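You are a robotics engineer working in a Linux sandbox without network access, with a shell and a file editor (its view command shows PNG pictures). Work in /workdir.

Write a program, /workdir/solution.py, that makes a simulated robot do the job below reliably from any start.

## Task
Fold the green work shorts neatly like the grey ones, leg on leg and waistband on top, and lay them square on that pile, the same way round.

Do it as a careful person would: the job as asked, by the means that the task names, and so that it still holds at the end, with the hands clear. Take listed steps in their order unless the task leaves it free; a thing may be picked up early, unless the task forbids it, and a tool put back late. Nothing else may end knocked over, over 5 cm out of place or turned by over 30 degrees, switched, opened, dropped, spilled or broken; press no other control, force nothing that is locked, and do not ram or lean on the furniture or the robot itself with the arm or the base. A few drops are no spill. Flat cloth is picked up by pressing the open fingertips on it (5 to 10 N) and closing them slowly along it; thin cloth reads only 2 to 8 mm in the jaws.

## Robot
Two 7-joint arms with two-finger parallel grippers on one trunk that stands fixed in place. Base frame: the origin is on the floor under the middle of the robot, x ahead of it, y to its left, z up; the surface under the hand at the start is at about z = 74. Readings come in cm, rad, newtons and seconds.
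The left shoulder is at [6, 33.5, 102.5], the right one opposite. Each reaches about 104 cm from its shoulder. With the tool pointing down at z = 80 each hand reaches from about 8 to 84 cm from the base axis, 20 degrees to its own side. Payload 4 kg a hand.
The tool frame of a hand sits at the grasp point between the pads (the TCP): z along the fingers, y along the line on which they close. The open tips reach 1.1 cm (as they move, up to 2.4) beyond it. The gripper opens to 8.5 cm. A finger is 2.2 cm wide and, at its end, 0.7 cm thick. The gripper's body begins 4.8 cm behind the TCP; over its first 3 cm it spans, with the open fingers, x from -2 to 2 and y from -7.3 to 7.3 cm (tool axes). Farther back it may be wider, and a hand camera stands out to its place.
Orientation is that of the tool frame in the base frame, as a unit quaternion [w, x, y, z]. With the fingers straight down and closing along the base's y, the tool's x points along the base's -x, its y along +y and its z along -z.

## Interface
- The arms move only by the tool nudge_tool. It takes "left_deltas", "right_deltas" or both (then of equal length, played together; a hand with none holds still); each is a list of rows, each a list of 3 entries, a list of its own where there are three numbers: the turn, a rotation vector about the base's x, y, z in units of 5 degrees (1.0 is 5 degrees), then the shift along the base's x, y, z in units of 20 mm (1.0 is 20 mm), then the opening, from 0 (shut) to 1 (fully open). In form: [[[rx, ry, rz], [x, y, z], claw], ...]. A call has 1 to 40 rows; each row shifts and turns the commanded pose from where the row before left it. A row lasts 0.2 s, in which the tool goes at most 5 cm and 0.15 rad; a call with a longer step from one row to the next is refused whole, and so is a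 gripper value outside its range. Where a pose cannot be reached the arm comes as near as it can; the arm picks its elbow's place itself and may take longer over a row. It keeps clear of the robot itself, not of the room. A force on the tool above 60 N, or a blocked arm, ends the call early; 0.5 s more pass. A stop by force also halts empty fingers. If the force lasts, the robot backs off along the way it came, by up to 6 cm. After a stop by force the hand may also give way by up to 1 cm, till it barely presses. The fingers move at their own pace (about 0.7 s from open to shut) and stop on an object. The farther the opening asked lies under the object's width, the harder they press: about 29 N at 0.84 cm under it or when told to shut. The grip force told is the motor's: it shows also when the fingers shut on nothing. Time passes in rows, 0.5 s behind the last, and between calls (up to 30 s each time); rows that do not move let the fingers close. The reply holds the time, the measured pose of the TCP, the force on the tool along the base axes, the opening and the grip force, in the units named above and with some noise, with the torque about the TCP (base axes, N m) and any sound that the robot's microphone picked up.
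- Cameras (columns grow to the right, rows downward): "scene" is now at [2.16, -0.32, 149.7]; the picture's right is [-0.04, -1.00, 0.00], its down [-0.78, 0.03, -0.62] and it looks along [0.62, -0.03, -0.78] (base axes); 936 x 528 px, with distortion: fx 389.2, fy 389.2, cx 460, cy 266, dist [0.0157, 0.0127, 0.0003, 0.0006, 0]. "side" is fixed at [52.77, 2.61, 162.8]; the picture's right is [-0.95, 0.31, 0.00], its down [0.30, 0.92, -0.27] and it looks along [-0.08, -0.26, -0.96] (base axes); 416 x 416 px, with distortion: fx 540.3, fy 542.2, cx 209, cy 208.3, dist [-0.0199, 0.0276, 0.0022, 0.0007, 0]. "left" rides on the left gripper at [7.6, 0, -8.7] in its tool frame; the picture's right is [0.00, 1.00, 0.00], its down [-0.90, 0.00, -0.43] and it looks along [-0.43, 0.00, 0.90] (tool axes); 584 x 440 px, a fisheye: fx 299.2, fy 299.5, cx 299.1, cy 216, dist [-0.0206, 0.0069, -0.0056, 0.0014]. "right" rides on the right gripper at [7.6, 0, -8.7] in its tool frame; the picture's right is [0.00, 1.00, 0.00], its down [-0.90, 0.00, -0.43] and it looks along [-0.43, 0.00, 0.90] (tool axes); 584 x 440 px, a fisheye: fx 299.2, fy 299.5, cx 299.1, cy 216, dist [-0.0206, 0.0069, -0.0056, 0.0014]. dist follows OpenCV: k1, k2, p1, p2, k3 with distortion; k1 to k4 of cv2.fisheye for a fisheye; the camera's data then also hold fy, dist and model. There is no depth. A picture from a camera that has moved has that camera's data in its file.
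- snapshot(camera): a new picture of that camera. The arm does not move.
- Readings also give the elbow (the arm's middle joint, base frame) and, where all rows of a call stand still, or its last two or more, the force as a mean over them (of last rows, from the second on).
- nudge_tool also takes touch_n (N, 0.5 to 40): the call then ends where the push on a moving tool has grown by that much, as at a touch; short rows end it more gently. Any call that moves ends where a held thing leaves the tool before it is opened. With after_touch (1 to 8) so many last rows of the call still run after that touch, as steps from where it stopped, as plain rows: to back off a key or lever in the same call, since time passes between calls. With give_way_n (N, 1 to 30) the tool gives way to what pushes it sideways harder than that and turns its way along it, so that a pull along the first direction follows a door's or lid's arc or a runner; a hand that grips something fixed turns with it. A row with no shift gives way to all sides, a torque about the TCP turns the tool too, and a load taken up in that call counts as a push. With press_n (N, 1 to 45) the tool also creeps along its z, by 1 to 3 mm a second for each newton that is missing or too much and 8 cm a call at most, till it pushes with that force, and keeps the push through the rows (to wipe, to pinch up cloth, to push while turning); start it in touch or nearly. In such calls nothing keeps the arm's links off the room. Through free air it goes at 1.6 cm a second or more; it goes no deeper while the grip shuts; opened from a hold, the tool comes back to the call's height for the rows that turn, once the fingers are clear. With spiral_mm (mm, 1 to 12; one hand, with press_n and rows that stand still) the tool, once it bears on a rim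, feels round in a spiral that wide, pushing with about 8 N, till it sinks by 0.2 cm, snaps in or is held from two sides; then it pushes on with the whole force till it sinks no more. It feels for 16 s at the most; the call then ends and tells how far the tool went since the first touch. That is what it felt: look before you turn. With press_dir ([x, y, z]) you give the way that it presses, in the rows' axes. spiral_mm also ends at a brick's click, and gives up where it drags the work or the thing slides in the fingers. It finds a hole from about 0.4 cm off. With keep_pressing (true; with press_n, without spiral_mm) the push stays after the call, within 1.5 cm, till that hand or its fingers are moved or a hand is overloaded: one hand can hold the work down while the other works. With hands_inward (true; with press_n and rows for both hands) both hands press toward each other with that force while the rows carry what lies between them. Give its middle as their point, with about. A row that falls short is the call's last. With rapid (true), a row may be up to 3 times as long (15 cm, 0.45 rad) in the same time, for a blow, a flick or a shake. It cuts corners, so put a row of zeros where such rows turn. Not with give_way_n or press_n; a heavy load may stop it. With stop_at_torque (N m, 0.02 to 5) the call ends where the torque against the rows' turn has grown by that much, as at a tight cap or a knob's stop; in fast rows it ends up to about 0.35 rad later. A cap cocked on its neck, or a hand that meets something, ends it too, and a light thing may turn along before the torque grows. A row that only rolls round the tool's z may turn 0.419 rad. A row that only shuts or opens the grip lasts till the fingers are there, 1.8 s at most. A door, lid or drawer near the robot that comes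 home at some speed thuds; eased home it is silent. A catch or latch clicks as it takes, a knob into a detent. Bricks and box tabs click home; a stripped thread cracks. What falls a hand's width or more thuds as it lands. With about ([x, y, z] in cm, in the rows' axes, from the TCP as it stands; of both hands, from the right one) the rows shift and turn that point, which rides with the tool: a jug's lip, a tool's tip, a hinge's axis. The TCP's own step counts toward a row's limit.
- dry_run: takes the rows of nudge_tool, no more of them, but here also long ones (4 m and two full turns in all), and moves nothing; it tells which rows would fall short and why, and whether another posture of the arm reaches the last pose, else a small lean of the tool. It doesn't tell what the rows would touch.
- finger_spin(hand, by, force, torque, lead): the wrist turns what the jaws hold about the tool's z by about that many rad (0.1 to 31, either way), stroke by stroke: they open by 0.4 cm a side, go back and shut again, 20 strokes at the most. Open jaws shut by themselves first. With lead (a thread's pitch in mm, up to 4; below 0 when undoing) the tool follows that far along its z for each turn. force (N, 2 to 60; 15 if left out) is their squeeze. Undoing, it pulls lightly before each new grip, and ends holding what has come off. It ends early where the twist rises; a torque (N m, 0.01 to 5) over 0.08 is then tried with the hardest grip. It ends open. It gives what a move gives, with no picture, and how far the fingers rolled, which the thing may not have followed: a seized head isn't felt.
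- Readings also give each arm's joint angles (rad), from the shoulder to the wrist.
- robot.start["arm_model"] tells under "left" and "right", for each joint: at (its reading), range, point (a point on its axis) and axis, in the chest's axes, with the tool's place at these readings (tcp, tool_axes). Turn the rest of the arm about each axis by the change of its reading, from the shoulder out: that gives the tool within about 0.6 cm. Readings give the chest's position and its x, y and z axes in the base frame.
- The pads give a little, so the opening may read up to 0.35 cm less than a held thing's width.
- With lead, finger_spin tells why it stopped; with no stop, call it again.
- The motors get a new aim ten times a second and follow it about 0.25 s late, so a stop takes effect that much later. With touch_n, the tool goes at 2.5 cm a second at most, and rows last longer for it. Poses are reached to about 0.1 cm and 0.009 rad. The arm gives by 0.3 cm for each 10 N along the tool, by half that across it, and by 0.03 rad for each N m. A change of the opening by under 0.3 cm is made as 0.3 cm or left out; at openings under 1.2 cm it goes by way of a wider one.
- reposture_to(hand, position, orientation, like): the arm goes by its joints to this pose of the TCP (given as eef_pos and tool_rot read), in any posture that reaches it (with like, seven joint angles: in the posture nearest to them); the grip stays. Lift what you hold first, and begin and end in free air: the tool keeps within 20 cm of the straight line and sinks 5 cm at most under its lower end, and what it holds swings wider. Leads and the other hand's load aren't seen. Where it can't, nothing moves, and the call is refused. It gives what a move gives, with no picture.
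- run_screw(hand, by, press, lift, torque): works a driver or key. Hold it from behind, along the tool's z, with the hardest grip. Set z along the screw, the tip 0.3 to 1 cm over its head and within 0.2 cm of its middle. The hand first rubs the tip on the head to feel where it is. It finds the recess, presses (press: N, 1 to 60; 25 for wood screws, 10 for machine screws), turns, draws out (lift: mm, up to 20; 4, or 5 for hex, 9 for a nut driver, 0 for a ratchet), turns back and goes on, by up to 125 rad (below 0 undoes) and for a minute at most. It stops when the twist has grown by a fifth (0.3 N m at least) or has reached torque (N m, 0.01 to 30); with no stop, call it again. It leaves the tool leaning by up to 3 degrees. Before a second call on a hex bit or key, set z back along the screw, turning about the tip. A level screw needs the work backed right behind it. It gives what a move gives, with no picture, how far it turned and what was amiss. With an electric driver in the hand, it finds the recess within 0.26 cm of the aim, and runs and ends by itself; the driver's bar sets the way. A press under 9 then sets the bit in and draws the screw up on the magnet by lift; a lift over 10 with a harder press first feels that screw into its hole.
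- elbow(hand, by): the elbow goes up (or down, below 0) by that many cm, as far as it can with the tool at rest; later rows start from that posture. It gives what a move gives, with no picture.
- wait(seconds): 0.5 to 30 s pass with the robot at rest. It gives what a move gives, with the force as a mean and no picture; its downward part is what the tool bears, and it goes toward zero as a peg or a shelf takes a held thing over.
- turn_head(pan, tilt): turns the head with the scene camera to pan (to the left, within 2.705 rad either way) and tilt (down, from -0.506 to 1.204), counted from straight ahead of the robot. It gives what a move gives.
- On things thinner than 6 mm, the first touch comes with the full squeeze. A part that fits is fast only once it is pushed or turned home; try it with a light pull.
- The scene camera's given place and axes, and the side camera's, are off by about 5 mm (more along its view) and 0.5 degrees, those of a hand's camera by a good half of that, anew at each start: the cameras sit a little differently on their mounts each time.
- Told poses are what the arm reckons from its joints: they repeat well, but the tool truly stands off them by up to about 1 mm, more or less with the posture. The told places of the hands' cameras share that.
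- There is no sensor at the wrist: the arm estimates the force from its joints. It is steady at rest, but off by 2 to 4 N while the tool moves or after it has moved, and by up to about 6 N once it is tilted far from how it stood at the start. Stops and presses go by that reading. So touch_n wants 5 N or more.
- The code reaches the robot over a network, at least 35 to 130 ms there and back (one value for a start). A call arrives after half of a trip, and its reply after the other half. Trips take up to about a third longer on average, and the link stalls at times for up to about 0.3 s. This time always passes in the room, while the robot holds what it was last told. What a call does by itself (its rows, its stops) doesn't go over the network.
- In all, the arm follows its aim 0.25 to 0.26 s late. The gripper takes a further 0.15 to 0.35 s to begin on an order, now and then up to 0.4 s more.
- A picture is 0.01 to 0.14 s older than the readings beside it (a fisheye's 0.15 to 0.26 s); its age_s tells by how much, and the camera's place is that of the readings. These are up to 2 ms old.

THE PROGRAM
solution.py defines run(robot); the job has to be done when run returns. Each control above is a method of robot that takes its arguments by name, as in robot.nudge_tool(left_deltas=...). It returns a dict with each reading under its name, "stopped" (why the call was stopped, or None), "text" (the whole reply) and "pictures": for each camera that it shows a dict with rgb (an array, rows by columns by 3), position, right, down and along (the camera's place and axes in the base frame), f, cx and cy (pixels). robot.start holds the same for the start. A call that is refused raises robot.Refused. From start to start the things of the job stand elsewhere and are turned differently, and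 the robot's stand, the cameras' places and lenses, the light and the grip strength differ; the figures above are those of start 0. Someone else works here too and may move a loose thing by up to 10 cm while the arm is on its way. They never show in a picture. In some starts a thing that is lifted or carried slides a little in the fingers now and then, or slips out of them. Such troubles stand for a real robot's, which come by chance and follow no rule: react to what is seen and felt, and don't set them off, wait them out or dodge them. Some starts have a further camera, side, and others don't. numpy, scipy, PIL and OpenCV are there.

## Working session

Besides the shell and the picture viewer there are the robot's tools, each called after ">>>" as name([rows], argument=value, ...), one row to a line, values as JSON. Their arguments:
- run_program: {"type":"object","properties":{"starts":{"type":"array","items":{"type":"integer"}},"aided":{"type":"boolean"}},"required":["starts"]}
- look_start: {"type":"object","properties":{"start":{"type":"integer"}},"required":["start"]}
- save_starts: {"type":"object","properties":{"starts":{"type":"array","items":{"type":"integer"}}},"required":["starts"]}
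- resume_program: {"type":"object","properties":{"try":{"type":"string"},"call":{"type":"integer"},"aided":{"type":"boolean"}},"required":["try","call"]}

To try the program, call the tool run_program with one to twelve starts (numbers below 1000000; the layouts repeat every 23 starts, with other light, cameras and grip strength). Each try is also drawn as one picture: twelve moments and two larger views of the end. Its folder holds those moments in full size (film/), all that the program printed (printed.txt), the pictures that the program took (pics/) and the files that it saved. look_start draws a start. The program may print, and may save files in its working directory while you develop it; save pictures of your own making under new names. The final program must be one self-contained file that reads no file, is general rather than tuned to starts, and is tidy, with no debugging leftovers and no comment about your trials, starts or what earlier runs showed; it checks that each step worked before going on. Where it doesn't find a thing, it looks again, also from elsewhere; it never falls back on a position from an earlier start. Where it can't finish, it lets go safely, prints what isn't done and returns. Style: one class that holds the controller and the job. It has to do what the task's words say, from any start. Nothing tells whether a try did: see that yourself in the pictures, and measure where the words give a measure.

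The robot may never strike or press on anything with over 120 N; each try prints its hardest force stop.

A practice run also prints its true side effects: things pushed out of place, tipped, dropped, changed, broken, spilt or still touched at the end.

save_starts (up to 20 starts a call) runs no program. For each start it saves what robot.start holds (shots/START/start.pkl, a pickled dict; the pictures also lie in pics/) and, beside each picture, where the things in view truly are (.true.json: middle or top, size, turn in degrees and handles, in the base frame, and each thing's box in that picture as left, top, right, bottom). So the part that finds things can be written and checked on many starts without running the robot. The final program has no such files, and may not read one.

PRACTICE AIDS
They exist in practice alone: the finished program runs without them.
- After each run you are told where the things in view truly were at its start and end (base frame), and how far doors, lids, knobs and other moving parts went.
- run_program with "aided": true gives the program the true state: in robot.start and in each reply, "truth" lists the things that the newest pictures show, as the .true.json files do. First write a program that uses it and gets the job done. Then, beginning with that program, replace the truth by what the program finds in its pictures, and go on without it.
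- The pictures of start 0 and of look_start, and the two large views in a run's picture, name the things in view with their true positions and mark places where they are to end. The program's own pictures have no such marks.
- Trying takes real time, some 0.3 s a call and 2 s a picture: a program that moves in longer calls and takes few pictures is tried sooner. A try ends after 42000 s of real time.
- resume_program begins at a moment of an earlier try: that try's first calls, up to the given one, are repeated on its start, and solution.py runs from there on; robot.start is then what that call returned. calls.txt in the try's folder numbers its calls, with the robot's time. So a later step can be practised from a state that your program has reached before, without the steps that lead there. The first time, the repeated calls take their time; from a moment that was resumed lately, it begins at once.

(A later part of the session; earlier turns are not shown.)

```bash
cd /workdir; ls; ls dev dev/src; wc -l dev/src/*; cat dev/src/00_head.py dev/src/10_motion.py
```

```text
__pycache__
dev
out
pics
runs
shots
solution.py
start0
dev:
a.py
cnt
cnt_e17
cnt_e18
cnt_e21
col.py
core.py
e1.py
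e10.py
e11.py
e12.py
e13.py
e14.py
e15.py
e16.py
e17.py
e18.py
e19.py
e2.py
e20.py
e21.py
e22.py
e23.py
e3.py
e4.py
e5.py
e6.py
e7.py
e8.py
e9.py
frames.py
geo.py
lg.sh
lib.py
mk.sh
mk2.sh
mock.py
mock_shapes.py
mont.py
sheet.py
src
t_survey.py
tables.pkl
top.py
wrap.py
z.py

dev/src:
00_head.py
10_motion.py
20_sight.py
30_spread.py
90_job.py
   77 dev/src/00_head.py
  284 dev/src/10_motion.py
  172 dev/src/20_sight.py
  196 dev/src/30_spread.py
   16 dev/src/90_job.py
  745 total
"""Fold the green shorts like the grey ones and lay them square on their pile.

Lengths are in cm and angles in degrees, in the robot's base frame unless a name says otherwise.
"""
import itertools

import cv2
import numpy as np
from scipy.ndimage import map_coordinates
from scipy.optimize import least_squares
from scipy.spatial import cKDTree
from scipy.spatial.transform import Rotation

HANDS = ("left", "right")
OTHER = {"left": "right", "right": "left"}
SIDE = {"left": 1, "right": -1}
SHOULDER = {"left": np.array([6.0, 33.5, 102.5]), "right": np.array([6.0, -33.5, 102.5])}
UPPER_ARM, FOREARM = 42.0, 31.4
WRIST_TO_TIP = 33.35            # wrist centre to the shut fingertips
TCP_TO_TIP = 2.4
JAW = 8.5                       # widest opening
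TABLE = 74.0                    # height of the table top
PILE = 77.2                     # height of the top of the pile
TRANSIT = 88.0                  # fingertips at this height pass over everything on the tables
CELL = 0.2                      # grid of the top views

# One leg of the shorts as (way down from the waist, way out from the centre seam).
LEG = np.array([[0, 0], [0, 18.3], [4, 18.6], [14, 23.6], [26, 27.6], [34, 28.8], [45.5, 29.6], [45.5, 5], [30, 0]])


class ShortsFolder:
    """Controller and job.

    A pose is [x, y, z, heading, lean x, lean y]: the place of the shut fingertips, the direction
    in which the hand's camera stands out (the jaws close across it) and the way the fingers lean.
    A frame is (origin, yaw). A shape is the top view of a piece of cloth (see shape_of).
    """

    def __init__(self, robot):
        self.robot = robot
        self.reading = robot.start
        self.heading = {"left": -180.0, "right": 180.0}
        self.opening = {hand: JAW for hand in HANDS}
        self.held = {}              # direction of the cloth in each hand's jaws from its heading; newest grip last
        self.table = None           # frame at the table's near left corner
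        self.table_width = None
        self.pile = None            # measures of the pile (see measure_parcel)
        self.work = None            # frame at the middle of the seam as it is laid down
        self.gaze = None

    # ---------------------------------------------------------------- geometry

    @staticmethod
    def unit(angle):
        return np.array([np.cos(np.radians(angle)), np.sin(np.radians(angle))])

    @staticmethod
    def bearing(vector):
        return float(np.degrees(np.arctan2(vector[1], vector[0])))

    @staticmethod
    def wrap(angle, about=0.0):
        return (angle - about + 180) % 360 - 180 + about

    def out_of(self, frame, points):
        """Base coordinates of points given in a frame."""
        origin, yaw = frame
        return origin + np.asarray(points, float) @ np.array([self.unit(yaw), self.unit(yaw + 90)])

    def into(self, frame, points):
        """A frame's coordinates of points given in the base frame."""
        origin, yaw = frame
        return (np.asarray(points, float)[..., :2] - origin) @ np.array([self.unit(yaw), self.unit(yaw + 90)]).T

    def spot(self, frame, ahead, aside, height):
        return np.array([*self.out_of(frame, [ahead, aside]), height])

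    # ------------------------------------------------------------------ motion

    @staticmethod
    def tilt_of(pose):
        return Rotation.from_rotvec(np.radians([pose[5], -pose[4], 0]))

    def turn_of(self, pose):
        return self.tilt_of(pose) * Rotation.from_euler("xz", [180, pose[3]], degrees=True)

    def axis_of(self, pose):
        return self.tilt_of(pose).apply([0, 0, -1])

    def pose_now(self, hand):
        w, x, y, z = self.reading[hand + "_tool_rot"]
        turn = Rotation.from_quat([x, y, z, w])
        axis = turn.apply([0, 0, 1])
        lean = np.degrees(np.arccos(np.clip(-axis[2], -1, 1))) * self.unit(self.bearing(axis))
        pose = np.array([*(self.reading[hand + "_eef_pos"] + TCP_TO_TIP * axis), 0, *lean])
        pose[3] = self.wrap(self.bearing((self.tilt_of(pose).inv() * turn).apply([1, 0, 0])), self.heading[hand])
        return pose

    def away(self, hand, point):
        """Direction from a hand's shoulder to a point."""
        return self.bearing(np.asarray(point)[:2] - SHOULDER[hand][:2])

    def least_lean(self, hand, point, direction, preferred=0.0):
        """The lean toward a direction, nearest to the preferred one, that reaches a point; or None."""
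        leans = np.arange(-60.0, 100.0)
        axes = np.column_stack([np.outer(np.sin(np.radians(leans)), self.unit(direction)), -np.cos(np.radians(leans))])
        wrists = np.asarray(point) - WRIST_TO_TIP * axes - SHOULDER[hand]
        span = np.linalg.norm(wrists, axis=1)
        at_wrist, at_shoulder = (np.arccos(np.clip((span ** 2 + near ** 2 - far ** 2) / (2 * span * near), -1, 1))
                                 for near, far in ((FOREARM, UPPER_ARM), (UPPER_ARM, FOREARM)))
        bend = np.arccos(np.clip((axes * wrists).sum(1) / span, -1, 1)) - at_wrist
        steep = np.degrees(np.arcsin(wrists[:, 2] / span) + at_shoulder) - 78       # the elbow would flip over the shoulder
        cost = np.where((span < 71.0) & (span > 27) & (bend < 1.45), abs(leans - preferred) + 4 * steep.clip(0), np.inf)
        return leans[cost.argmin()] if cost.min() < np.inf else None

    def in_reach(self, hand, point, most=85.0):
        lean = self.least_lean(hand, point, self.away(hand, point))
        return lean is not None and lean <= most

    def pose_at(self, hand, point, heading, preferred=0.0):
        """The most upright pose in reach at a point."""
        direction = self.away(hand, point)
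        lean = self.least_lean(hand, point, direction, preferred)
        if lean is None:
            raise RuntimeError(f"the {hand} hand cannot reach {np.round(point).tolist()}")
        return np.array([*point, heading, *(lean * self.unit(direction))])

    def pose_on(self, hand, point, heading, give=90.0, most=58.0):
        """A pose with both fingertips level at a point, near a heading or its opposite: as far
        points need a lean, and that only goes across the jaws, the heading may give way."""
        direction, options = self.away(hand, point), []
        for change in np.arange(-give, give + 1, 5.0):
            for turned in (self.wrap(heading + change, direction), self.wrap(heading + change + 180, direction)):
                lean = self.least_lean(hand, point, turned) if abs(turned - direction) < 110 else None
                if lean is not None and -35 <= lean <= most:
                    pose = np.array([*point, turned, *(lean * self.unit(turned))])
                    pose[2] += 1.1 * abs(np.sin(np.radians(lean)))
                    if self.clear_of_neighbour(pose):
                        options.append((abs(lean) + 0.7 * abs(change) + 0.02 * abs(turned - direction), pose))
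        if not options:
            raise RuntimeError(f"the {hand} hand cannot get at {np.round(point).tolist()}")
        return min(options, key=lambda option: option[0])[1]

    def clear_of_neighbour(self, pose):
        """Whether the hand stays out of the higher table on the left and the things on it."""
        body = [[x, y, z] for x, half, depths in ((2, 7.3, (-7, -10)), (-2, 7.3, (-7, -10)), (10, 4.5, (-10, -13)),
                                                 (-4.5, 4.5, (-12, -20)), (0, 5, (0,)))
                for y in (-half, half) for z in depths]
        points = pose[:3] + self.turn_of(pose).apply(body)
        return bool(((self.into(self.table, points)[:, 1] < 0) | (points[:, 2] > TRANSIT - 1)).all())

    def nudge(self, rows, **options):
        try:
            self.reading = self.robot.nudge_tool(**{hand + "_deltas": part for hand, part in rows.items()}, **options)
        except self.robot.Refused as refusal:
            raise RuntimeError(f"a move was refused: {refusal}") from None
        for hand in rows:
            self.heading[hand] = self.pose_now(hand)[3]

    def move(self, paths, pace=4.7, rest=0, **options):
        """Take hands through poses, in step with each other, at most so many cm a row."""
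        paths = {hand: np.atleast_2d(path) for hand, path in paths.items()}
        tracks = {hand: [self.pose_now(hand)] for hand in paths}
        for index, stride in enumerate(np.broadcast_to(pace, len(next(iter(paths.values()))))):
            count = 1
            for hand, path in paths.items():
                change = path[index] - tracks[hand][-1]
                lean = np.linalg.norm(change[4:])
                turn = np.radians(np.hypot(abs(change[3]) + 0.5 * lean, lean))
                count = max(count, (np.linalg.norm(change[:3]) + TCP_TO_TIP * np.radians(lean)) / stride, turn / 0.14)
            for hand, path in paths.items():
                tracks[hand] += list(np.linspace(tracks[hand][-1], path[index], int(np.ceil(count)) + 1)[1:])
        tracks = {hand: track + track[-1:] * rest for hand, track in tracks.items()}
        done, length = 0, len(next(iter(tracks.values()))) - 1
        while done < length:
            last = length if length - done <= 40 else done + 20
            self.heading.update({hand: track[last][3] for hand, track in tracks.items()})
            self.nudge({hand: self.rows_of(hand, track[done:last + 1]) for hand, track in tracks.items()}, **options)
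            self.check_hold()
            misses = np.max([np.linalg.norm(np.array(track)[done:last + 1, :3] - self.pose_now(hand)[:3], axis=1)
                             for hand, track in tracks.items()], axis=0)
            if self.reading["stopped"] and "touch_n" in options:
                return
            reached = last if misses[-1] < 1.5 else done + int(misses.argmin())
            if self.reading["stopped"] or reached == done or misses.min() > 5:
                raise RuntimeError(f"a move fell {misses[-1]:.0f} cm short ({self.reading['stopped']})")
            done = reached
            for hand, track in tracks.items():
                if misses[-1] >= 1.5:
                    self.heading[hand] = track[done][3]
                    track[done] = self.pose_now(hand)

    def rows_of(self, hand, track):
        turns = [self.turn_of(pose) for pose in track]
        places = [pose[:3] - TCP_TO_TIP * self.axis_of(pose) for pose in track]
        return [[(np.degrees((turns[i + 1] * turns[i].inv()).as_rotvec()) / 5).tolist(),
                 ((places[i + 1] - places[i]) / 2).tolist(), self.opening[hand] / JAW] for i in range(len(track) - 1)]

    def stay(self, hands, rows=1, **options):
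        """Rows without motion, in which the jaws go to their opening or the hands press."""
        self.nudge({hand: [[[0, 0, 0], [0, 0, 0], self.opening[hand] / JAW]] * rows for hand in hands}, **options)

    def check_hold(self):
        for hand in self.held:
            if self.reading[hand + "_finger_gap"] < 0.09:
                raise RuntimeError(f"the {hand} hand has no cloth")

    @staticmethod
    def raised(pose, by):
        return pose + np.array([0, 0, by, 0, 0, 0])

    def travel(self, goals):
        """Take empty hands to poses, rising first where they are low."""
        paths = {}
        for hand, goal in goals.items():
            now = self.pose_now(hand)
            far = np.linalg.norm(goal[:2] - now[:2]) > 12
            start = self.raised(now, max(0, (TRANSIT if far else min(goal[2], TRANSIT)) - now[2]))
            paths[hand] = [self.pose_at(hand, start[:3], now[3]) if np.linalg.norm(now[4:]) > 3 else start, goal]
        self.move(paths)

    def release(self, hands, opening=5.0):
        self.opening.update({hand: opening for hand in hands})
        for hand in hands:
            self.held.pop(hand, None)
        self.stay(hands)

    def park(self):
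        """Put the empty hands beside the place of work, out of the head camera's way."""
        points = {hand: self.spot(self.work, 0, 45 * SIDE[hand], 100) for hand in HANDS if hand not in self.held}
        goals = {hand: self.pose_at(hand, point, self.away(hand, point)) for hand, point in points.items()
                 if np.linalg.norm(self.pose_now(hand)[:3] - point) > 3}
        if goals:
            self.travel(goals)

    def look(self, name):
        """A camera's picture and data, with a mask of where its own fingers don't block its view."""
        camera = dict(self.robot.snapshot(camera=name)["pictures"][name])
        camera["clear"] = np.ones(camera["rgb"].shape[:2], np.uint8)
        if name in HANDS:
            pose, inner = self.pose_now(name), self.reading[name + "_finger_gap"] / 2 - 0.3
            for spans in (((-1.3, 1.3), (inner, inner + 2.2), (0.2, -4)), ((-1.3, 1.3), (-inner, -inner - 2.2), (0.2, -4)),
                          ((-2, 2), (inner, 7.5), (-4, -7)), ((-2, 2), (-inner, -7.5), (-4, -7)), ((-2, 2), (-8, 8), (-6.5, -9))):
                corners = pose[:3] + self.turn_of(pose).apply(list(itertools.product(*spans)))
                cv2.fillConvexPoly(camera["clear"], cv2.convexHull(np.int32(self.project(camera, corners))), 0)
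        return camera

    def turn_head(self, point):
        if self.gaze is None or np.linalg.norm(self.gaze - point) > 8:
            self.gaze = np.array(point)
            self.reading = self.robot.turn_head(pan=float(np.radians(self.bearing(point))),
                                                tilt=float(min(1.2, np.arctan2(149 - point[2], np.hypot(*point[:2])))))

    def overview(self, height=TABLE + 0.6):
        """The shorts as the head camera sees them."""
        for ahead, aside in ((20, -5), (25, -35), (45, 10)):
            middle = self.spot(self.work, ahead, aside, TABLE)
            self.turn_head(middle)
            shape = self.shape_of(self.look("scene"), "green", middle, 65, height)
            if shape and shape["area"] > 100:
                return shape
        raise RuntimeError("the shorts are not in sight")

    def viewpoint(self, hand, point, heading, distance):
        """The most upright pose from which the hand's camera has a point in plain view."""
        direction = self.away(hand, point)
        for lean in sorted(range(-30, 70, 3), key=lambda value: abs(value - 6)):
            pose = np.array([0, 0, 0, heading, *(lean * self.unit(direction))])
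            pose[:3] = point - self.turn_of(pose).apply([7.6 - 0.17 * distance, 0, distance - 11.1])
            if self.least_lean(hand, pose[:3], direction, lean) == lean:
                return pose
        raise RuntimeError(f"the {hand} hand cannot look at {np.round(point).tolist()}")

    # ------------------------------------------------------------------- grips

    @staticmethod
    def shortening(opening):
        """How much shorter the fingers are at an opening than when shut."""
        return TCP_TO_TIP + 3.28 - np.sqrt(5.72 ** 2 - (opening / 2 - 0.55) ** 2)

    def touch_pose(self, hand, point, heading, opening, height, **limits):
        """The pose in which open fingertips are at a height over a point."""
        pose = self.pose_on(hand, [*point, height], heading, **limits)
        pose[2] += self.shortening(opening) * self.axis_of(pose)[2]
        return pose

    def hover_over(self, pose):
        return self.raised(pose + np.r_[-10 * self.axis_of(pose), 0, 0, 0], 4)

    def shut_on_cloth(self, poses, press=7.0):
        """Press open fingertips down and close them along the cloth."""
        self.move(poses, pace=4)
        self.stay(poses, 3, press_n=press, press_dir=[0, 0, -1])
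        self.opening.update({hand: 0.0 for hand in poses})
        self.stay(poses, press_n=press, press_dir=[0, 0, -1])

    def pinch_tips(self, tips, opening=5.0, inside=1.6, floor=TABLE, thickness=0.6, along=None):
        """Take tips of the cloth, given for each hand as (point, way inward), after a close look.
        The jaws close across the way inward, or across another direction."""
        def pose_for(hand, heading=None, give=90.0):
            point, inward = tips[hand]
            if heading is None:
                heading = inward if along is None else along
            return self.touch_pose(hand, point + inside * self.unit(inward), heading, opening, floor + 0.7, give=give)

        self.opening.update({hand: opening for hand in tips})
        for _ in range(3):
            self.travel({hand: self.hover_over(pose_for(hand)) for hand in tips})
            expected, tips = tips, {}
            for hand, (point, _) in expected.items():
                shape = self.shape_of(self.look(hand), "green", point, 16, floor + thickness)
                if shape is None:
                    raise RuntimeError("the cloth is not where it was")
                tips[hand] = self.tip_of(shape, near=point, within=9)
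            self.note("tips", *[x for hand in tips for x in (expected[hand][0], *tips[hand])])
            if all(np.linalg.norm(tips[hand][0] - expected[hand][0]) < 3.5 for hand in tips):
                break
        poses = {hand: pose_for(hand) for hand in tips}
        poses = {hand: pose if abs(pose[3] - self.heading[hand]) < 60 else pose_for(hand, self.heading[hand], 30)
                 for hand, pose in poses.items()}
        self.move({hand: self.raised(pose, 5) for hand, pose in poses.items()})
        self.shut_on_cloth(poses)
        self.held.update({hand: (tips[hand][1] if along is None else along + 90 + 90 * SIDE[hand]) - pose[3]
                          for hand, pose in poses.items()})
        self.check_hold()
        return tips

    def holding(self, hand, point, cloth):
        """A pose at a point in which the cloth runs out of the jaws in a given direction."""
        direction = self.away(hand, point)
        heading = self.wrap(cloth - self.held[hand], self.wrap(self.heading[hand], direction))
        return self.pose_at(hand, point, float(np.clip(heading, direction - 125, direction + 125)))

    def carry(self, stations, toward=0.0, **options):
        """Move what both hands hold through stations (frame, ahead, aside, height, span): the hands
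        are level and a span apart across the frame. The cloth leaves each pair of jaws toward the
        other hand, turned ahead by a given angle."""
        paths = {hand: [] for hand in HANDS}
        for frame, ahead, aside, height, span in stations:
            for shortened in np.arange(ahead, ahead - 15, -1.0):
                points = {hand: self.spot(frame, shortened, aside + side * span / 2, height) for hand, side in SIDE.items()}
                if all(self.in_reach(hand, point) for hand, point in points.items()):
                    break
            for hand, point in points.items():
                paths[hand].append(self.holding(hand, point, frame[1] - SIDE[hand] * (90 - toward)))
        self.move(paths, **options)

    def span(self):
        return float(np.linalg.norm(self.pose_now("left")[:3] - self.pose_now("right")[:3]))

    def sweep(self, frame, strokes, height):
        """Brush open fingertips over the cloth; strokes gives each hand's start and end in a frame."""
        self.opening.update({hand: JAW for hand in strokes})
        paths = {}
        for hand, stroke in strokes.items():
            start, end = self.out_of(frame, stroke)
            first = self.touch_pose(hand, start, self.bearing(end - start), JAW, height, give=25)
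            paths[hand] = [first, self.touch_pose(hand, end, first[3], JAW, height, give=10)]
        self.travel({hand: self.raised(path[0], 10) for hand, path in paths.items()})
        self.move({hand: [*path, self.raised(path[1], 6)] for hand, path in paths.items()}, pace=[4, 2.2, 4.5])
```

```bash
cd /workdir; cat dev/src/20_sight.py
```

```text
    # ------------------------------------------------------------------- sight

    @staticmethod
    def project(camera, points):
        """Pixels at which a camera sees points."""
        offset = np.asarray(points, float) - np.asarray(camera["position"])
        x, y, z = (offset @ np.asarray(camera[axis]) for axis in ("right", "down", "along"))
        k = list(camera.get("dist", [0] * 5))
        if camera.get("model") == "fisheye":
            radius = np.maximum(np.hypot(x, y), 1e-9)
            angle = np.arctan2(radius, z)
            scale = angle * np.polyval([*k[3::-1], 1], angle ** 2) / radius
            u, v = x * scale, y * scale
        else:
            a, b = x / np.maximum(z, 1e-3), y / np.maximum(z, 1e-3)
            r2 = np.minimum(a * a + b * b, 9)
            scale = np.polyval([k[4], k[1], k[0], 1], r2)
            u = a * scale + 2 * k[2] * a * b + k[3] * (r2 + 2 * a * a)
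            v = b * scale + k[2] * (r2 + 2 * b * b) + 2 * k[3] * a * b
        return np.stack([camera["cx"] + camera["f"] * u, camera["cy"] + camera.get("fy", camera["f"]) * v], -1)

    @staticmethod
    def colours(camera):
        """Masks of table top, green and grey, told apart by how their hue differs from the table's."""
        red, green, blue = np.log(cv2.GaussianBlur(camera["rgb"].astype(np.float32), (0, 0), 1.0) + 2).transpose(2, 0, 1)
        tint, cool = red + blue - 2 * green, blue - red
        beige = (tint > -0.24) & (tint < -0.03) & (cool < -0.04) & (cool > -0.45) & (green > np.log(80))
        if beige.sum() < 500:
            beige = green >= np.median(green)
        tint, cool, light = (image - np.median(image[beige]) for image in (tint, cool, green))
        return {"table": (abs(tint) < 0.06) & (abs(cool) < 0.08) & (light > -0.45),
                "green": (tint < -0.11) & (tint > -0.55) & (abs(cool) < 0.25) & (green > np.log(22)),
                "grey": (tint > 0.02) & (cool > 0.11) & (light < 0.1)}

    def sample(self, camera, image, points):
        """An image's values at a grid of points in space."""
        pixels = np.clip(self.project(camera, points), -10, 1e4).astype(np.float32)
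        return cv2.remap(image.astype(np.float32), pixels[..., 0], pixels[..., 1], cv2.INTER_LINEAR)

    def top_view(self, camera, image, corner, size, height, cell=CELL):
        """An image resampled on a level plane; rows run along x and columns along y from a corner."""
        steps = np.arange(0, size, cell)
        x, y = np.meshgrid(corner[0] + steps, corner[1] + steps, indexing="ij")
        return self.sample(camera, image, np.dstack([x, y, np.full_like(x, height)])), np.dstack([x, y])

    @staticmethod
    def largest(mask):
        """The largest blob of a mask, with its holes filled, and its outline as (row, column)."""
        mask = cv2.morphologyEx(mask.astype(np.uint8), cv2.MORPH_OPEN, np.ones((3, 3), np.uint8))
        outlines = cv2.findContours(mask, cv2.RETR_EXTERNAL, cv2.CHAIN_APPROX_NONE)[0]
        if not outlines:
            return mask, np.zeros((0, 2))
        outline = max(outlines, key=cv2.contourArea)
        return cv2.drawContours(np.zeros_like(mask), [outline], -1, 1, -1), outline[:, 0, ::-1].astype(float)

    def shape_of(self, camera, colour, centre, radius, height):
        """Top view of the largest thing of a colour on the table around a centre, or None."""
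        corner = np.asarray(centre[:2], float) - radius
        view, grid = self.top_view(camera, self.colours(camera)[colour], corner, 2 * radius, height)
        ahead, aside = self.into(self.table, grid).transpose(2, 0, 1)
        mask, outline = self.largest((view > 0.5) & (ahead > -3) & (aside < 0.5) & (aside > 2.5 - self.table_width))
        if mask.sum() * CELL ** 2 < 6:
            return None
        depth = cv2.distanceTransform(mask, cv2.DIST_L2, 5) - cv2.distanceTransform(1 - mask, cv2.DIST_L2, 5)
        hidden = np.uint8(self.top_view(camera, camera["clear"], corner, 2 * radius, height)[0] < 0.5)
        hidden[[0, -1]] = hidden[:, [0, -1]] = 1
        seen = cv2.dilate(hidden, np.ones((5, 5), np.uint8))[tuple(np.int32(outline).T)] == 0
        if seen.sum() < 10:
            return None
        return {"corner": corner, "cells": grid[mask > 0], "edge": corner + outline[seen] * CELL,
                "cover": grid[(mask | hidden) > 0], "area": mask.sum() * CELL ** 2,
                "depth": cv2.GaussianBlur(depth * CELL, (0, 0), 1.0)}

    @staticmethod
    def depth_in(shape, points):
        """How far points lie inside a shape (below 0: outside)."""
        return map_coordinates(shape["depth"], ((np.atleast_2d(points) - shape["corner"]) / CELL).T, order=1, mode="nearest")

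    def tip_of(self, shape, direction=None, near=None, within=np.inf):
        """A sharp tip of a shape as (point, way inward): the one that stands out in a direction,
        the one near a point, or the sharpest of all."""
        edge, cells = shape["edge"], shape["cover"]
        around = cKDTree(cells)
        score = -30 * around.query_ball_point(edge, 2.9, return_length=True) * CELL ** 2 / (np.pi * 2.9 ** 2)
        if direction is not None:
            score += edge @ self.unit(direction)
        if near is not None:
            distance = np.linalg.norm(edge - near, axis=1)
            if distance.min() > within:
                raise RuntimeError("the cloth is not where it was")
            score -= np.where(distance > within, np.inf, 0.7 * distance)
        point = edge[score.argmax()]
        return point, self.bearing(cells[around.query_ball_point(point, 3.0)].mean(0) - point)

    def silhouette(self):
        """The hanging shorts as the head camera sees them: cells as (way down from the hands, way
        to the left of their middle), in the upright plane through the hands."""
        tips = np.array([self.pose_now(hand)[:3] for hand in HANDS if hand in self.held])
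        middle = tips.mean(0)
        across = self.bearing(tips[0] - tips[1]) if len(tips) == 2 else self.bearing(middle) + 90
        self.turn_head(middle - [0, 0, 32])
        camera, cell = self.look("scene"), 0.5
        down, aside = np.meshgrid(np.arange(-2, 80, cell), np.arange(-45, 45, cell), indexing="ij")
        points = middle + np.dstack([aside[..., None] * self.unit(across), -down])
        mask, _ = self.largest(self.sample(camera, self.colours(camera)["green"], points) > 0.5)
        cells = np.column_stack([down[mask > 0], aside[mask > 0]])
        for offset in (tips[:, :2] - middle[:2]) @ self.unit(across):
            if (np.linalg.norm(cells - [0, offset], axis=1) < 16).sum() * cell ** 2 < 15:
                raise RuntimeError("the shorts have slipped from a hand")
        return cells

    def edge_line(self, points, direction):
        """Direction and one point of the straight line along which most of the points lie."""
        dx, dy, x, y = cv2.fitLine(np.float32(points), cv2.DIST_HUBER, 0.3, 0.01, 0.01).ravel()
        return (self.bearing([dx, dy]) - direction + 90) % 180 - 90 + direction, np.array([x, y], float)

    def find_table(self, cameras):
        """Take the table's frame and width from pictures; tell whether they show them."""
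        corner, cell = np.array([0.0, -130.0]), 0.5
        view = np.max([self.top_view(camera, self.colours(camera)["table"], corner, 240, TABLE, cell)[0]
                       for camera in cameras], axis=0)
        solid = cv2.morphologyEx(np.uint8(view > 0.5), cv2.MORPH_OPEN, np.ones((7, 7), np.uint8))
        mask, outline = self.largest(solid)
        if mask.sum() * cell ** 2 < 4000:
            return False
        edge = corner + outline * cell
        turns = np.arange(-45, 45.0)
        piles = [sum((np.bincount(np.int32(axis - axis.min())) ** 2).sum() for axis in self.into((0, yaw), edge).T)
                 for yaw in turns]
        yaw = turns[np.argmax(piles)]
        ahead, aside = self.into((0, yaw), edge).T
        front = ahead < np.percentile(ahead, 3) + 60
        sides = []
        for values in (ahead[front], -aside[front], aside[front]):
            values = values[values < np.percentile(values, 2) + 25]
            mode = values.min() + 1 + np.convolve(np.bincount(np.int32(values - values.min())), [1, 1]).argmax() - 1
            sides.append(np.median(values[abs(values - mode) < 2]))
        self.table = (self.out_of((0, yaw), [sides[0], -sides[1]]), yaw)
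        self.table_width = -sides[1] - sides[2]
        return self.table_width > 85

    def measure_parcel(self, shape, yaw=None):
        """Measures of folded shorts: a frame at the corner where their two folds meet, with the
        first axis toward the waistband, and their length and width. Without a yaw to start from,
        the gap between waistband and hems tells which way round they lie."""
        edge = shape["edge"]
        if yaw is None:
            yaw = min(cv2.minAreaRect(np.float32(edge))[2] + np.arange(4) * 90,
                      key=lambda turn: (edge @ self.unit(turn - 45)).max() - shape["cells"].mean(0) @ self.unit(turn - 45))
        for _ in range(3):
            ahead, aside = self.into((0, yaw), edge).T
            along, across = (ahead - ahead.min()) / np.ptp(ahead), (aside.max() - aside) / np.ptp(aside)
            side_yaw, side = self.edge_line(edge[(across < 0.25) & (abs(along - 0.5) < 0.36)], yaw)
            fold_yaw, fold = self.edge_line(edge[(along < 0.25) & (abs(across - 0.46) < 0.33)], yaw + 90)
            yaw = (side_yaw + fold_yaw - 90) / 2
        frame = (self.out_of((0, yaw), [fold @ self.unit(yaw), side @ self.unit(yaw + 90)]), self.wrap(yaw))
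        ahead, aside = self.into(frame, edge).T
        band = (ahead > 0.7 * ahead.max()) & (aside < -2.5) & (aside > -14)
        return {"frame": frame, "length": float(np.median(ahead[band])) if band.any() else 0.0,
                "width": float(-np.percentile(aside, 2)), "skew": fold_yaw - 90 - side_yaw}

    def fit_leg(self, shape, frame, parts):
        """Fit stretches of one leg's outline (index pairs of LEG) to a shape. The frame sits at the
        middle of the waist, the leg lies to its right. Gives it and each stretch's depths in the cloth."""
        stretches = [np.linspace(LEG[a], LEG[b], 3 + int(np.linalg.norm(LEG[a] - LEG[b]) / 1.5))[1:-1] * [1, -1]
                     for a, b in parts]
        points = np.vstack(stretches)
        fit = least_squares(lambda p: self.depth_in(shape, self.out_of((p[:2], p[2]), points)),
                            [*frame[0], frame[1]], loss="soft_l1", f_scale=0.5, x_scale=[1, 1, 2], diff_step=None)
        frame = (fit.x[:2], fit.x[2])
        return frame, [self.depth_in(shape, self.out_of(frame, stretch)) for stretch in stretches]
```

```bash
cd /workdir; cat dev/src/30_spread.py dev/src/90_job.py; cat dev/wrap.py dev/mk2.sh dev/lg.sh
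```

```text
    # ------------------------------------------------------------------ survey

    def survey(self):
        """Find the table and the pile, and choose the place of work."""
        cameras = [self.robot.start["pictures"]["scene"]]
        self.move({hand: self.pose_at(hand, [34, 43 * side, 95], 20 * side) for hand, side in SIDE.items()})
        for point in ([55, -14, TABLE], [50, -40, TABLE], [55, 15, TABLE]):
            self.turn_head(np.array(point))
            cameras.append(self.look("scene"))
            if self.find_table(cameras):
                break
        else:
            raise RuntimeError("the table is not in sight")
        self.work = self.choose_work(self.out_of(self.table, [10, 38 - self.table_width]))
        return self.take_corner

    def runway(self, frame):
        """Between which distances ahead in a frame both hands can carry the seam to lay it down."""
        steps = np.arange(-25.0, 73)
        ends = {hand: self.out_of(frame, np.column_stack([steps, np.full_like(steps, 23 * side)])) for hand, side in SIDE.items()}
        far = steps[np.all([np.linalg.norm(end - SHOULDER[hand][:2], axis=1) < 96 for hand, end in ends.items()], axis=0)].max()
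        free = np.all([(end[:, 0] > 20) & (self.into(self.table, end)[:, 0] > -12) for end in ends.values()], axis=0)
        return far, max(steps[free].min(), min(far - 76, 0))

    def choose_work(self, pile_corner):
        """The frame in which the spread shorts are on the free table and best within reach."""
        pile_corner = self.into(self.table, pile_corner)

        def score(frame):
            far, near = self.runway(frame)
            seam, waist, hem = (self.into(self.table, self.out_of(frame, points)) for points in (
                [[-1, 24], [-4, -5], [-1, -24]], [[near, 24], [near + 36, 31], [35, 29]], [[0, -24], [12, -21], [24, -18], [52, -10]]))
            reaches = (("left", 0, 23, TABLE, 88), ("left", 35, 29, 80, 97),
                       ("right", 0, -23, TABLE, 88), ("right", near + 57, -9, TABLE, 94), ("right", 52, -9, 89, 101))
            margins = [*(seam[:, 0] - 2), *(-5 - waist[:, 1]), *(hem[:, 1] - pile_corner[1]), (far - near - 66) / 3,
                       *((self.out_of(frame, [[0, 23], [0, -23]])[:, 0] - 28) / 2),
                       *((limit - np.linalg.norm(self.spot(frame, ahead, aside, height) - SHOULDER[hand])) / 2
                         for hand, ahead, aside, height, limit in reaches)]
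            return -np.exp(-np.array(margins) / 2).sum()

        return max(((self.out_of(self.table, [ahead, aside]), self.table[1] + turn)
                    for turn in range(-24, 8, 2) for ahead in range(4, 24) for aside in range(-40, -26)), key=score)

    # --------------------------------------------------------------- spreading

    def take_corner(self):
        """The left hand takes the sharpest tip of the shorts, however they lie."""
        self.park()
        middle = self.overview(TABLE + 3)["cells"].mean(0)
        self.travel({"left": self.viewpoint("left", [*middle, TABLE], self.away("left", middle), 36)})
        shape = self.shape_of(self.look("left"), "green", middle, 40, TABLE + 0.7)
        if shape is None:
            raise RuntimeError("the cloth is not where it was")
        self.pinch_tips({"left": self.tip_of(shape)}, opening=4.2, inside=0.9)
        return self.take_lowest

    def hang(self, hand, aside):
        """Let the shorts hang from one hand; gives how far down they reach."""
        if OTHER[hand] in self.held:
            self.release([OTHER[hand]])
        self.park()
        now = self.pose_now(hand)
        ahead = next(ahead for ahead in range(32, -20, -2) if self.in_reach(hand, self.spot(self.work, ahead, aside, 146), 95))
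        top = self.holding(hand, self.spot(self.work, ahead, aside, 146), self.work[1] - 90 * SIDE[hand])
        rise = self.pose_at(hand, [*(now[:2] + top[:2]) / 2, max(now[2] + 5, 108)], now[3])
        self.move({hand: [self.pose_at(hand, now[:3] + [0, 0, 5], now[3]), rise, top]}, rest=2)
        return ahead, self.silhouette()[:, 0].max()

    def trail(self, hand, places):
        """Take one hand through places in the frame of work, with the cloth trailing behind it."""
        points = [self.spot(self.work, *place) for place in places]
        behind = self.bearing(points[0] - points[-1])
        self.move({hand: [self.holding(hand, point, behind) for point in points]}, pace=4.2)
        return behind

    def take_lowest(self):
        """Let the shorts hang from the newest grip, trail their lowest tip on the table and take it."""
        hand = list(self.held)[-1]
        start, end = (-14, 24) if hand == "left" else (14, -19)
        ahead, length = self.hang(hand, start)
        self.note("hang", hand, ahead, length)
        touch = min(TABLE + length + 3, 143)
        behind = self.trail(hand, [(ahead, start, touch), ((ahead + 10) / 2, (start + end) / 2, touch - 13),
                                   (8, end, max(touch - 34, 92))])
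        self.pinch_tips({OTHER[hand]: self.tip_of(self.overview(), (behind + self.wrap(self.work[1] - 90 * SIDE[hand], behind)) / 2)})
        return self.stretch

    def stretch(self):
        """Draw the two tips apart: their distance and the way the shorts hang tell which corners they are."""
        work = self.work
        self.move({hand: self.raised(self.pose_now(hand), 4) for hand in HANDS})
        self.carry([(work, 24, 0, 135, 32)])
        self.carry([(work, 24, 0, 135, span) for span in (42, 51, 60)], pace=[0.5, 0.25, 0.5], touch_n=6)
        span, cells = self.span(), self.silhouette()
        left, right = (cells[abs(cells[:, 1] - aside) < 2, 0].max(initial=0) for aside in (13, -13))
        self.note("span", span, "sides", left, right, "depth", cells[:, 0].max(), "area", len(cells) / 4)
        if span > 55 and max(left, right) > 33:
            if min(left, right) > 27:
                return self.take_waist
            return self.take_apex if left > right else self.hand_over
        if 42 < span < 51 and max(left, right) > 42 and min(left, right) < 33:
            return self.lay_flat if left > right else self.hand_over
        return self.take_lowest

    def lay_roughly(self):
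        work, span = self.work, self.span() - 1
        aside = min(0.0, 23 - span / 2)
        self.carry([(work, 24, 0, 133, span), (work, 42, aside, 121, span), (work, 38, aside, 113, span),
                    (work, 17, aside, 94, span), (work, 2, aside, 83, span)], pace=4.2)

    def take_apex(self):
        """Held by a waist corner (left) and the far hem corner, the shorts hang in a point: the other hem corner."""
        self.lay_roughly()
        self.release(["right"])
        self.pinch_tips({"right": self.tip_of(self.overview(), self.work[1])}, opening=5.5, inside=1.8)
        return self.stretch

    def take_waist(self):
        """Held by both hem corners, the shorts hang with the waist down."""
        self.lay_roughly()
        self.release(["left"])
        self.pinch_tips({"left": self.tip_of(self.overview(), self.work[1] + 30)})
        return self.stretch

    def hand_over(self):
        """The right hand has a waist corner: lay it down for the left hand."""
        ahead, length = self.hang("right", -4)
        self.trail("right", [(ahead, -4, min(TABLE + length, 143)), (22, 12, 110), (14, 4, 92), (6, -10, TABLE + 1.5)])
        corner = self.pose_now("right")[:2]
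        self.release(["right"])
        self.park()
        self.pinch_tips({"left": self.tip_of(self.overview(), near=corner, within=10)})
        return self.take_lowest

    def lay_flat(self):
        """Held by one side seam, the shorts hang open: trail them onto the table, far enough to draw out the lower leg."""
        work, span = self.work, self.span() - 1.2
        far, near = self.runway(work)
        self.note("lay", far, near, *self.into(self.table, work[0]), work[1] - self.table[1])
        self.carry([(work, 26, 0, 135, span), (work, far, 0, 135, span)], rest=2)
        self.carry([(work, ahead, 0, height, span) for ahead, height in (
            (far - 4, 131), (far - 17, 124), (near + 12, 87), (near + 3, 79), (near, TABLE + 1.5))], pace=4.2)
        self.release(HANDS)
        return self.take_far_seam

    # ----------------------------------------------------------------- folding

    def take_far_seam(self):
        """Take the waist and hem corners of the far leg."""
        work = self.work
        self.park()
        shape = self.overview()
        tips = {"left": self.tip_of(shape, work[1] + 65), "right": self.tip_of(shape, work[1] - 15)}
        self.note("far", *[self.into(work, point) for point, _ in tips.values()], "area", shape["area"])
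        chord = self.bearing(tips["left"][0] - tips["right"][0])
        self.pinch_tips(tips, along=chord)
        return self.draw_flat

    def draw_flat(self):
        """Draw the shorts away by the far leg, so that the near leg lies flat on the table."""
        work = self.work
        self.move({hand: self.raised(self.pose_now(hand), 3) for hand in HANDS})
        places = {"left": (35, 29, 80), "right": (52, -9, 89)}
        self.move({hand: self.holding(hand, self.spot(work, *place), work[1] + 25 - 90 * SIDE[hand])
                   for hand, place in places.items()}, pace=3)
        return self.fold_legs

    def fold_legs(self):
        """Lay the far leg on the near one."""
        work = self.work
        shape = self.overview()
        waist, hem = (self.tip_of(shape, near=self.out_of(work, place), within=12)[0] for place in ([0, 23], [0, -23]))
        yaw = self.bearing(hem - waist) + self.bearing(LEG[6] - LEG[1])
        leg = (self.out_of(((waist + hem) / 2, yaw), (LEG[1] + LEG[6]) / 2 * [-1, 1]), yaw)
        self.note("near", self.into(work, waist), self.into(work, hem), np.linalg.norm(hem - waist), yaw - work[1])
        grips = {"left": (1.1, 17.2, 0.8), "right": (44.4, 28.5, 0.7)}
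        paths = {hand: [self.holding(hand, self.spot(leg, down, out * np.cos(turn), TABLE + 1.8 + rise * out * np.sin(turn)),
                                     yaw + 90 - 90 * SIDE[hand] + 14 * np.cos(turn))
                        for turn in np.radians([50, 75, 100, 125, 150, 168, 180])]
                 for hand, (down, out, rise) in grips.items()}
        self.move({hand: path[:-1] for hand, path in paths.items()}, pace=3.5)
        self.look("left"), self.look("right")
        self.move({hand: path[-1] for hand, path in paths.items()}, pace=3.5)
        self.release(HANDS)
        self.leg = leg
        return self.smooth_seam

    def smooth_seam(self):
        """Brush the upper leg's side seam out flat."""
        self.park()
        self.overview()
        self.sweep(self.leg, {"left": [[13, -12], [13, -28]], "right": [[33, -16], [33, -33]]}, TABLE + 1.7)
        self.park()
        self.overview()
        return None

    # --------------------------------------------------------------------- job

    def note(self, *values):
        pass

    def do(self, step):
        return step()

    def run(self):
        step = self.survey
        while step:
            step = self.do(step)


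def run(robot):
    ShortsFolder(robot).run()

# ======== dev wrapper
import pickle,time,json,os,glob,traceback
_LOG=open('log.txt','a')
def P(*a): print(*a,file=_LOG,flush=True)
class Spy:
    def __init__(s,r,n=0): s.r=r; s.n=n; s.start=r.start; s.Refused=r.Refused; s.t0=time.time(); s.truth={}; s.k=0; s.tag=''; s.clock=0; s.owner=None
    def __getattr__(s,name):
        def f(**k):
            r=getattr(s.r,name)(**k); s.n+=1
            for t in r.get('truth') or []:
                if t['name']=='green shorts': s.truth=t
            if name=='snapshot':
                s.k+=1; cam=k['camera']; pickle.dump(dict(r['pictures'][cam],truth=s.truth,reading={a:b for a,b in s.owner.reading.items() if a not in('pictures','truth')}),open(f'p{s.k:02d}_{cam}_{s.tag}.pkl','wb'))
                P(f'  {s.n} snap p{s.k:02d} {cam}',s.truth.get('own_corners',''),s.truth.get('top_z',''))
            else:
                s.clock=r['clock']; w=[l[:200] for l in r['text'].split('\n') if 'reach' in l or 'heard' in l or 'sound' in l or 'left the' in l or 'short' in l and 'shorts' not in l]
                o=s.owner; wall=''
                if o.table is not None:
                    d=o.into(o.table,r['right_elbow'])[1]+o.table_width
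                    if d<12: wall=f'ELBOW {d:.0f}'
                for h in HANDS:
                    j=r[h+'_joint angles']
                    if j[1]<0.1 or max(abs(j[0]),abs(j[2]),abs(j[4]),abs(j[6]))>2.95 or abs(j[5])>1.98: wall+=f' J{h[0]}{np.round(j,1).tolist()}'.replace(', ',',')
                P(f"  {s.n} t={r['clock']:.0f}/{time.time()-s.t0:.0f}",'P' if 'press_n' in k else '',*[f"{h[0]} {np.round(r[h+'_eef_pos'],1).tolist()} F{np.round(r[h+'_wrist_force']).astype(int).tolist()} g{r[h+'_finger_gap']}" for h in HANDS if h+'_deltas' in k],(r['stopped'] or '')[:150],*w,wall)
            return r
        return f
class Dev(ShortsFolder):
    def note(s,*v): P('   #',*[np.round(x,1).tolist() if isinstance(x,(float,np.ndarray,np.floating)) else x for x in v])
    def do(s,step):
        name=step.__name__; sp=s.robot; sp.tag=name; P(f'== {name} at call {sp.n} t={sp.clock:.0f}')
        pickle.dump((name,{k:v for k,v in s.__dict__.items() if k not in('robot',)}|{'reading':{k:v for k,v in s.reading.items() if k!='pictures'}}),open(f'ck{sp.n}.pkl','wb'))
        if name in CFG.get('stop',[]) and sp.n>CFG.get('call',-1) or sp.clock>CFG.get('until',1e9): raise SystemExit
        try: return step()
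        except RuntimeError as e:
            P('!! FAIL',e); s.fails=getattr(s,'fails',0)+1
            if s.fails>CFG.get('fails',0):
                sp.snapshot(camera='scene'); raise SystemExit
            raise
def run(robot):
    sp=Spy(robot,CFG.get('call',0)); d=Dev(sp); sp.owner=d
    try:
        if 'try' in CFG:
            name,st=pickle.load(open(f"/workdir/runs/{CFG['try']}/ck{CFG['call']}.pkl",'rb')); d.__dict__.update(st); d.fails=0
            d.survey=getattr(d,CFG.get('step',name))
        d.run()
    except SystemExit: pass
    except Exception: P(traceback.format_exc()); raise
    P('END')
#!/bin/bash
# mk2.sh 'python dict or list of dicts (cycled per run)' [extra.py]
cd /workdir; cat dev/src/*.py > dev/core.py; cat dev/core.py dev/wrap.py > solution.py; echo 0 > dev/cnt
cat >> solution.py <<F
CFG=${1:-dict()}
if isinstance(CFG,list):
    _k=int(open('/workdir/dev/cnt').read()); open('/workdir/dev/cnt','w').write(str(_k+1)); CFG=CFG[_k%len(CFG)]
F
[ -n "$2" ] && cat $2 >> solution.py; python -m py_compile solution.py
#!/bin/bash
# brief logs of a run: lg.sh 034 [starts]
r=$1; shift; ds=""; if [ $# -eq 0 ]; then ds=$(ls -d runs/${r}_*); else for s in $@; do ds="$ds runs/${r}_start$s"; done; fi
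for d in $ds; do echo "#### $d"; python - $d/log.txt <<'P'
import sys,re
L=open(sys.argv[1]).read().split('\n'); out=''
for i,l in enumerate(L):
    if l.startswith('=='): out+='\n'+l.replace(' at call','')[3:]+':'
    elif l.startswith('   #'): out+=' |'+l[4:].replace(', ',',')
    elif l.startswith('!!') or 'Error' in l or 'File' in l or l=='END': out+='\n   '+l
    elif ' P ' in l and ' P ' not in L[min(i+1,len(L)-1)]: out+=' g='+'/'.join(re.findall(r'g([\d.]+)',l))
    if re.match(r'  \d+ t=',l):
        t=re.sub(r'^  \d+ t=\S+ ','',re.sub(r'.*g[\d.]+ ','',l)).strip()
        if t and 'changed by as much' not in t: out+=' <'+l.split()[0]+' '+t[:130]+'>'
print(out[1:])
P
done
```

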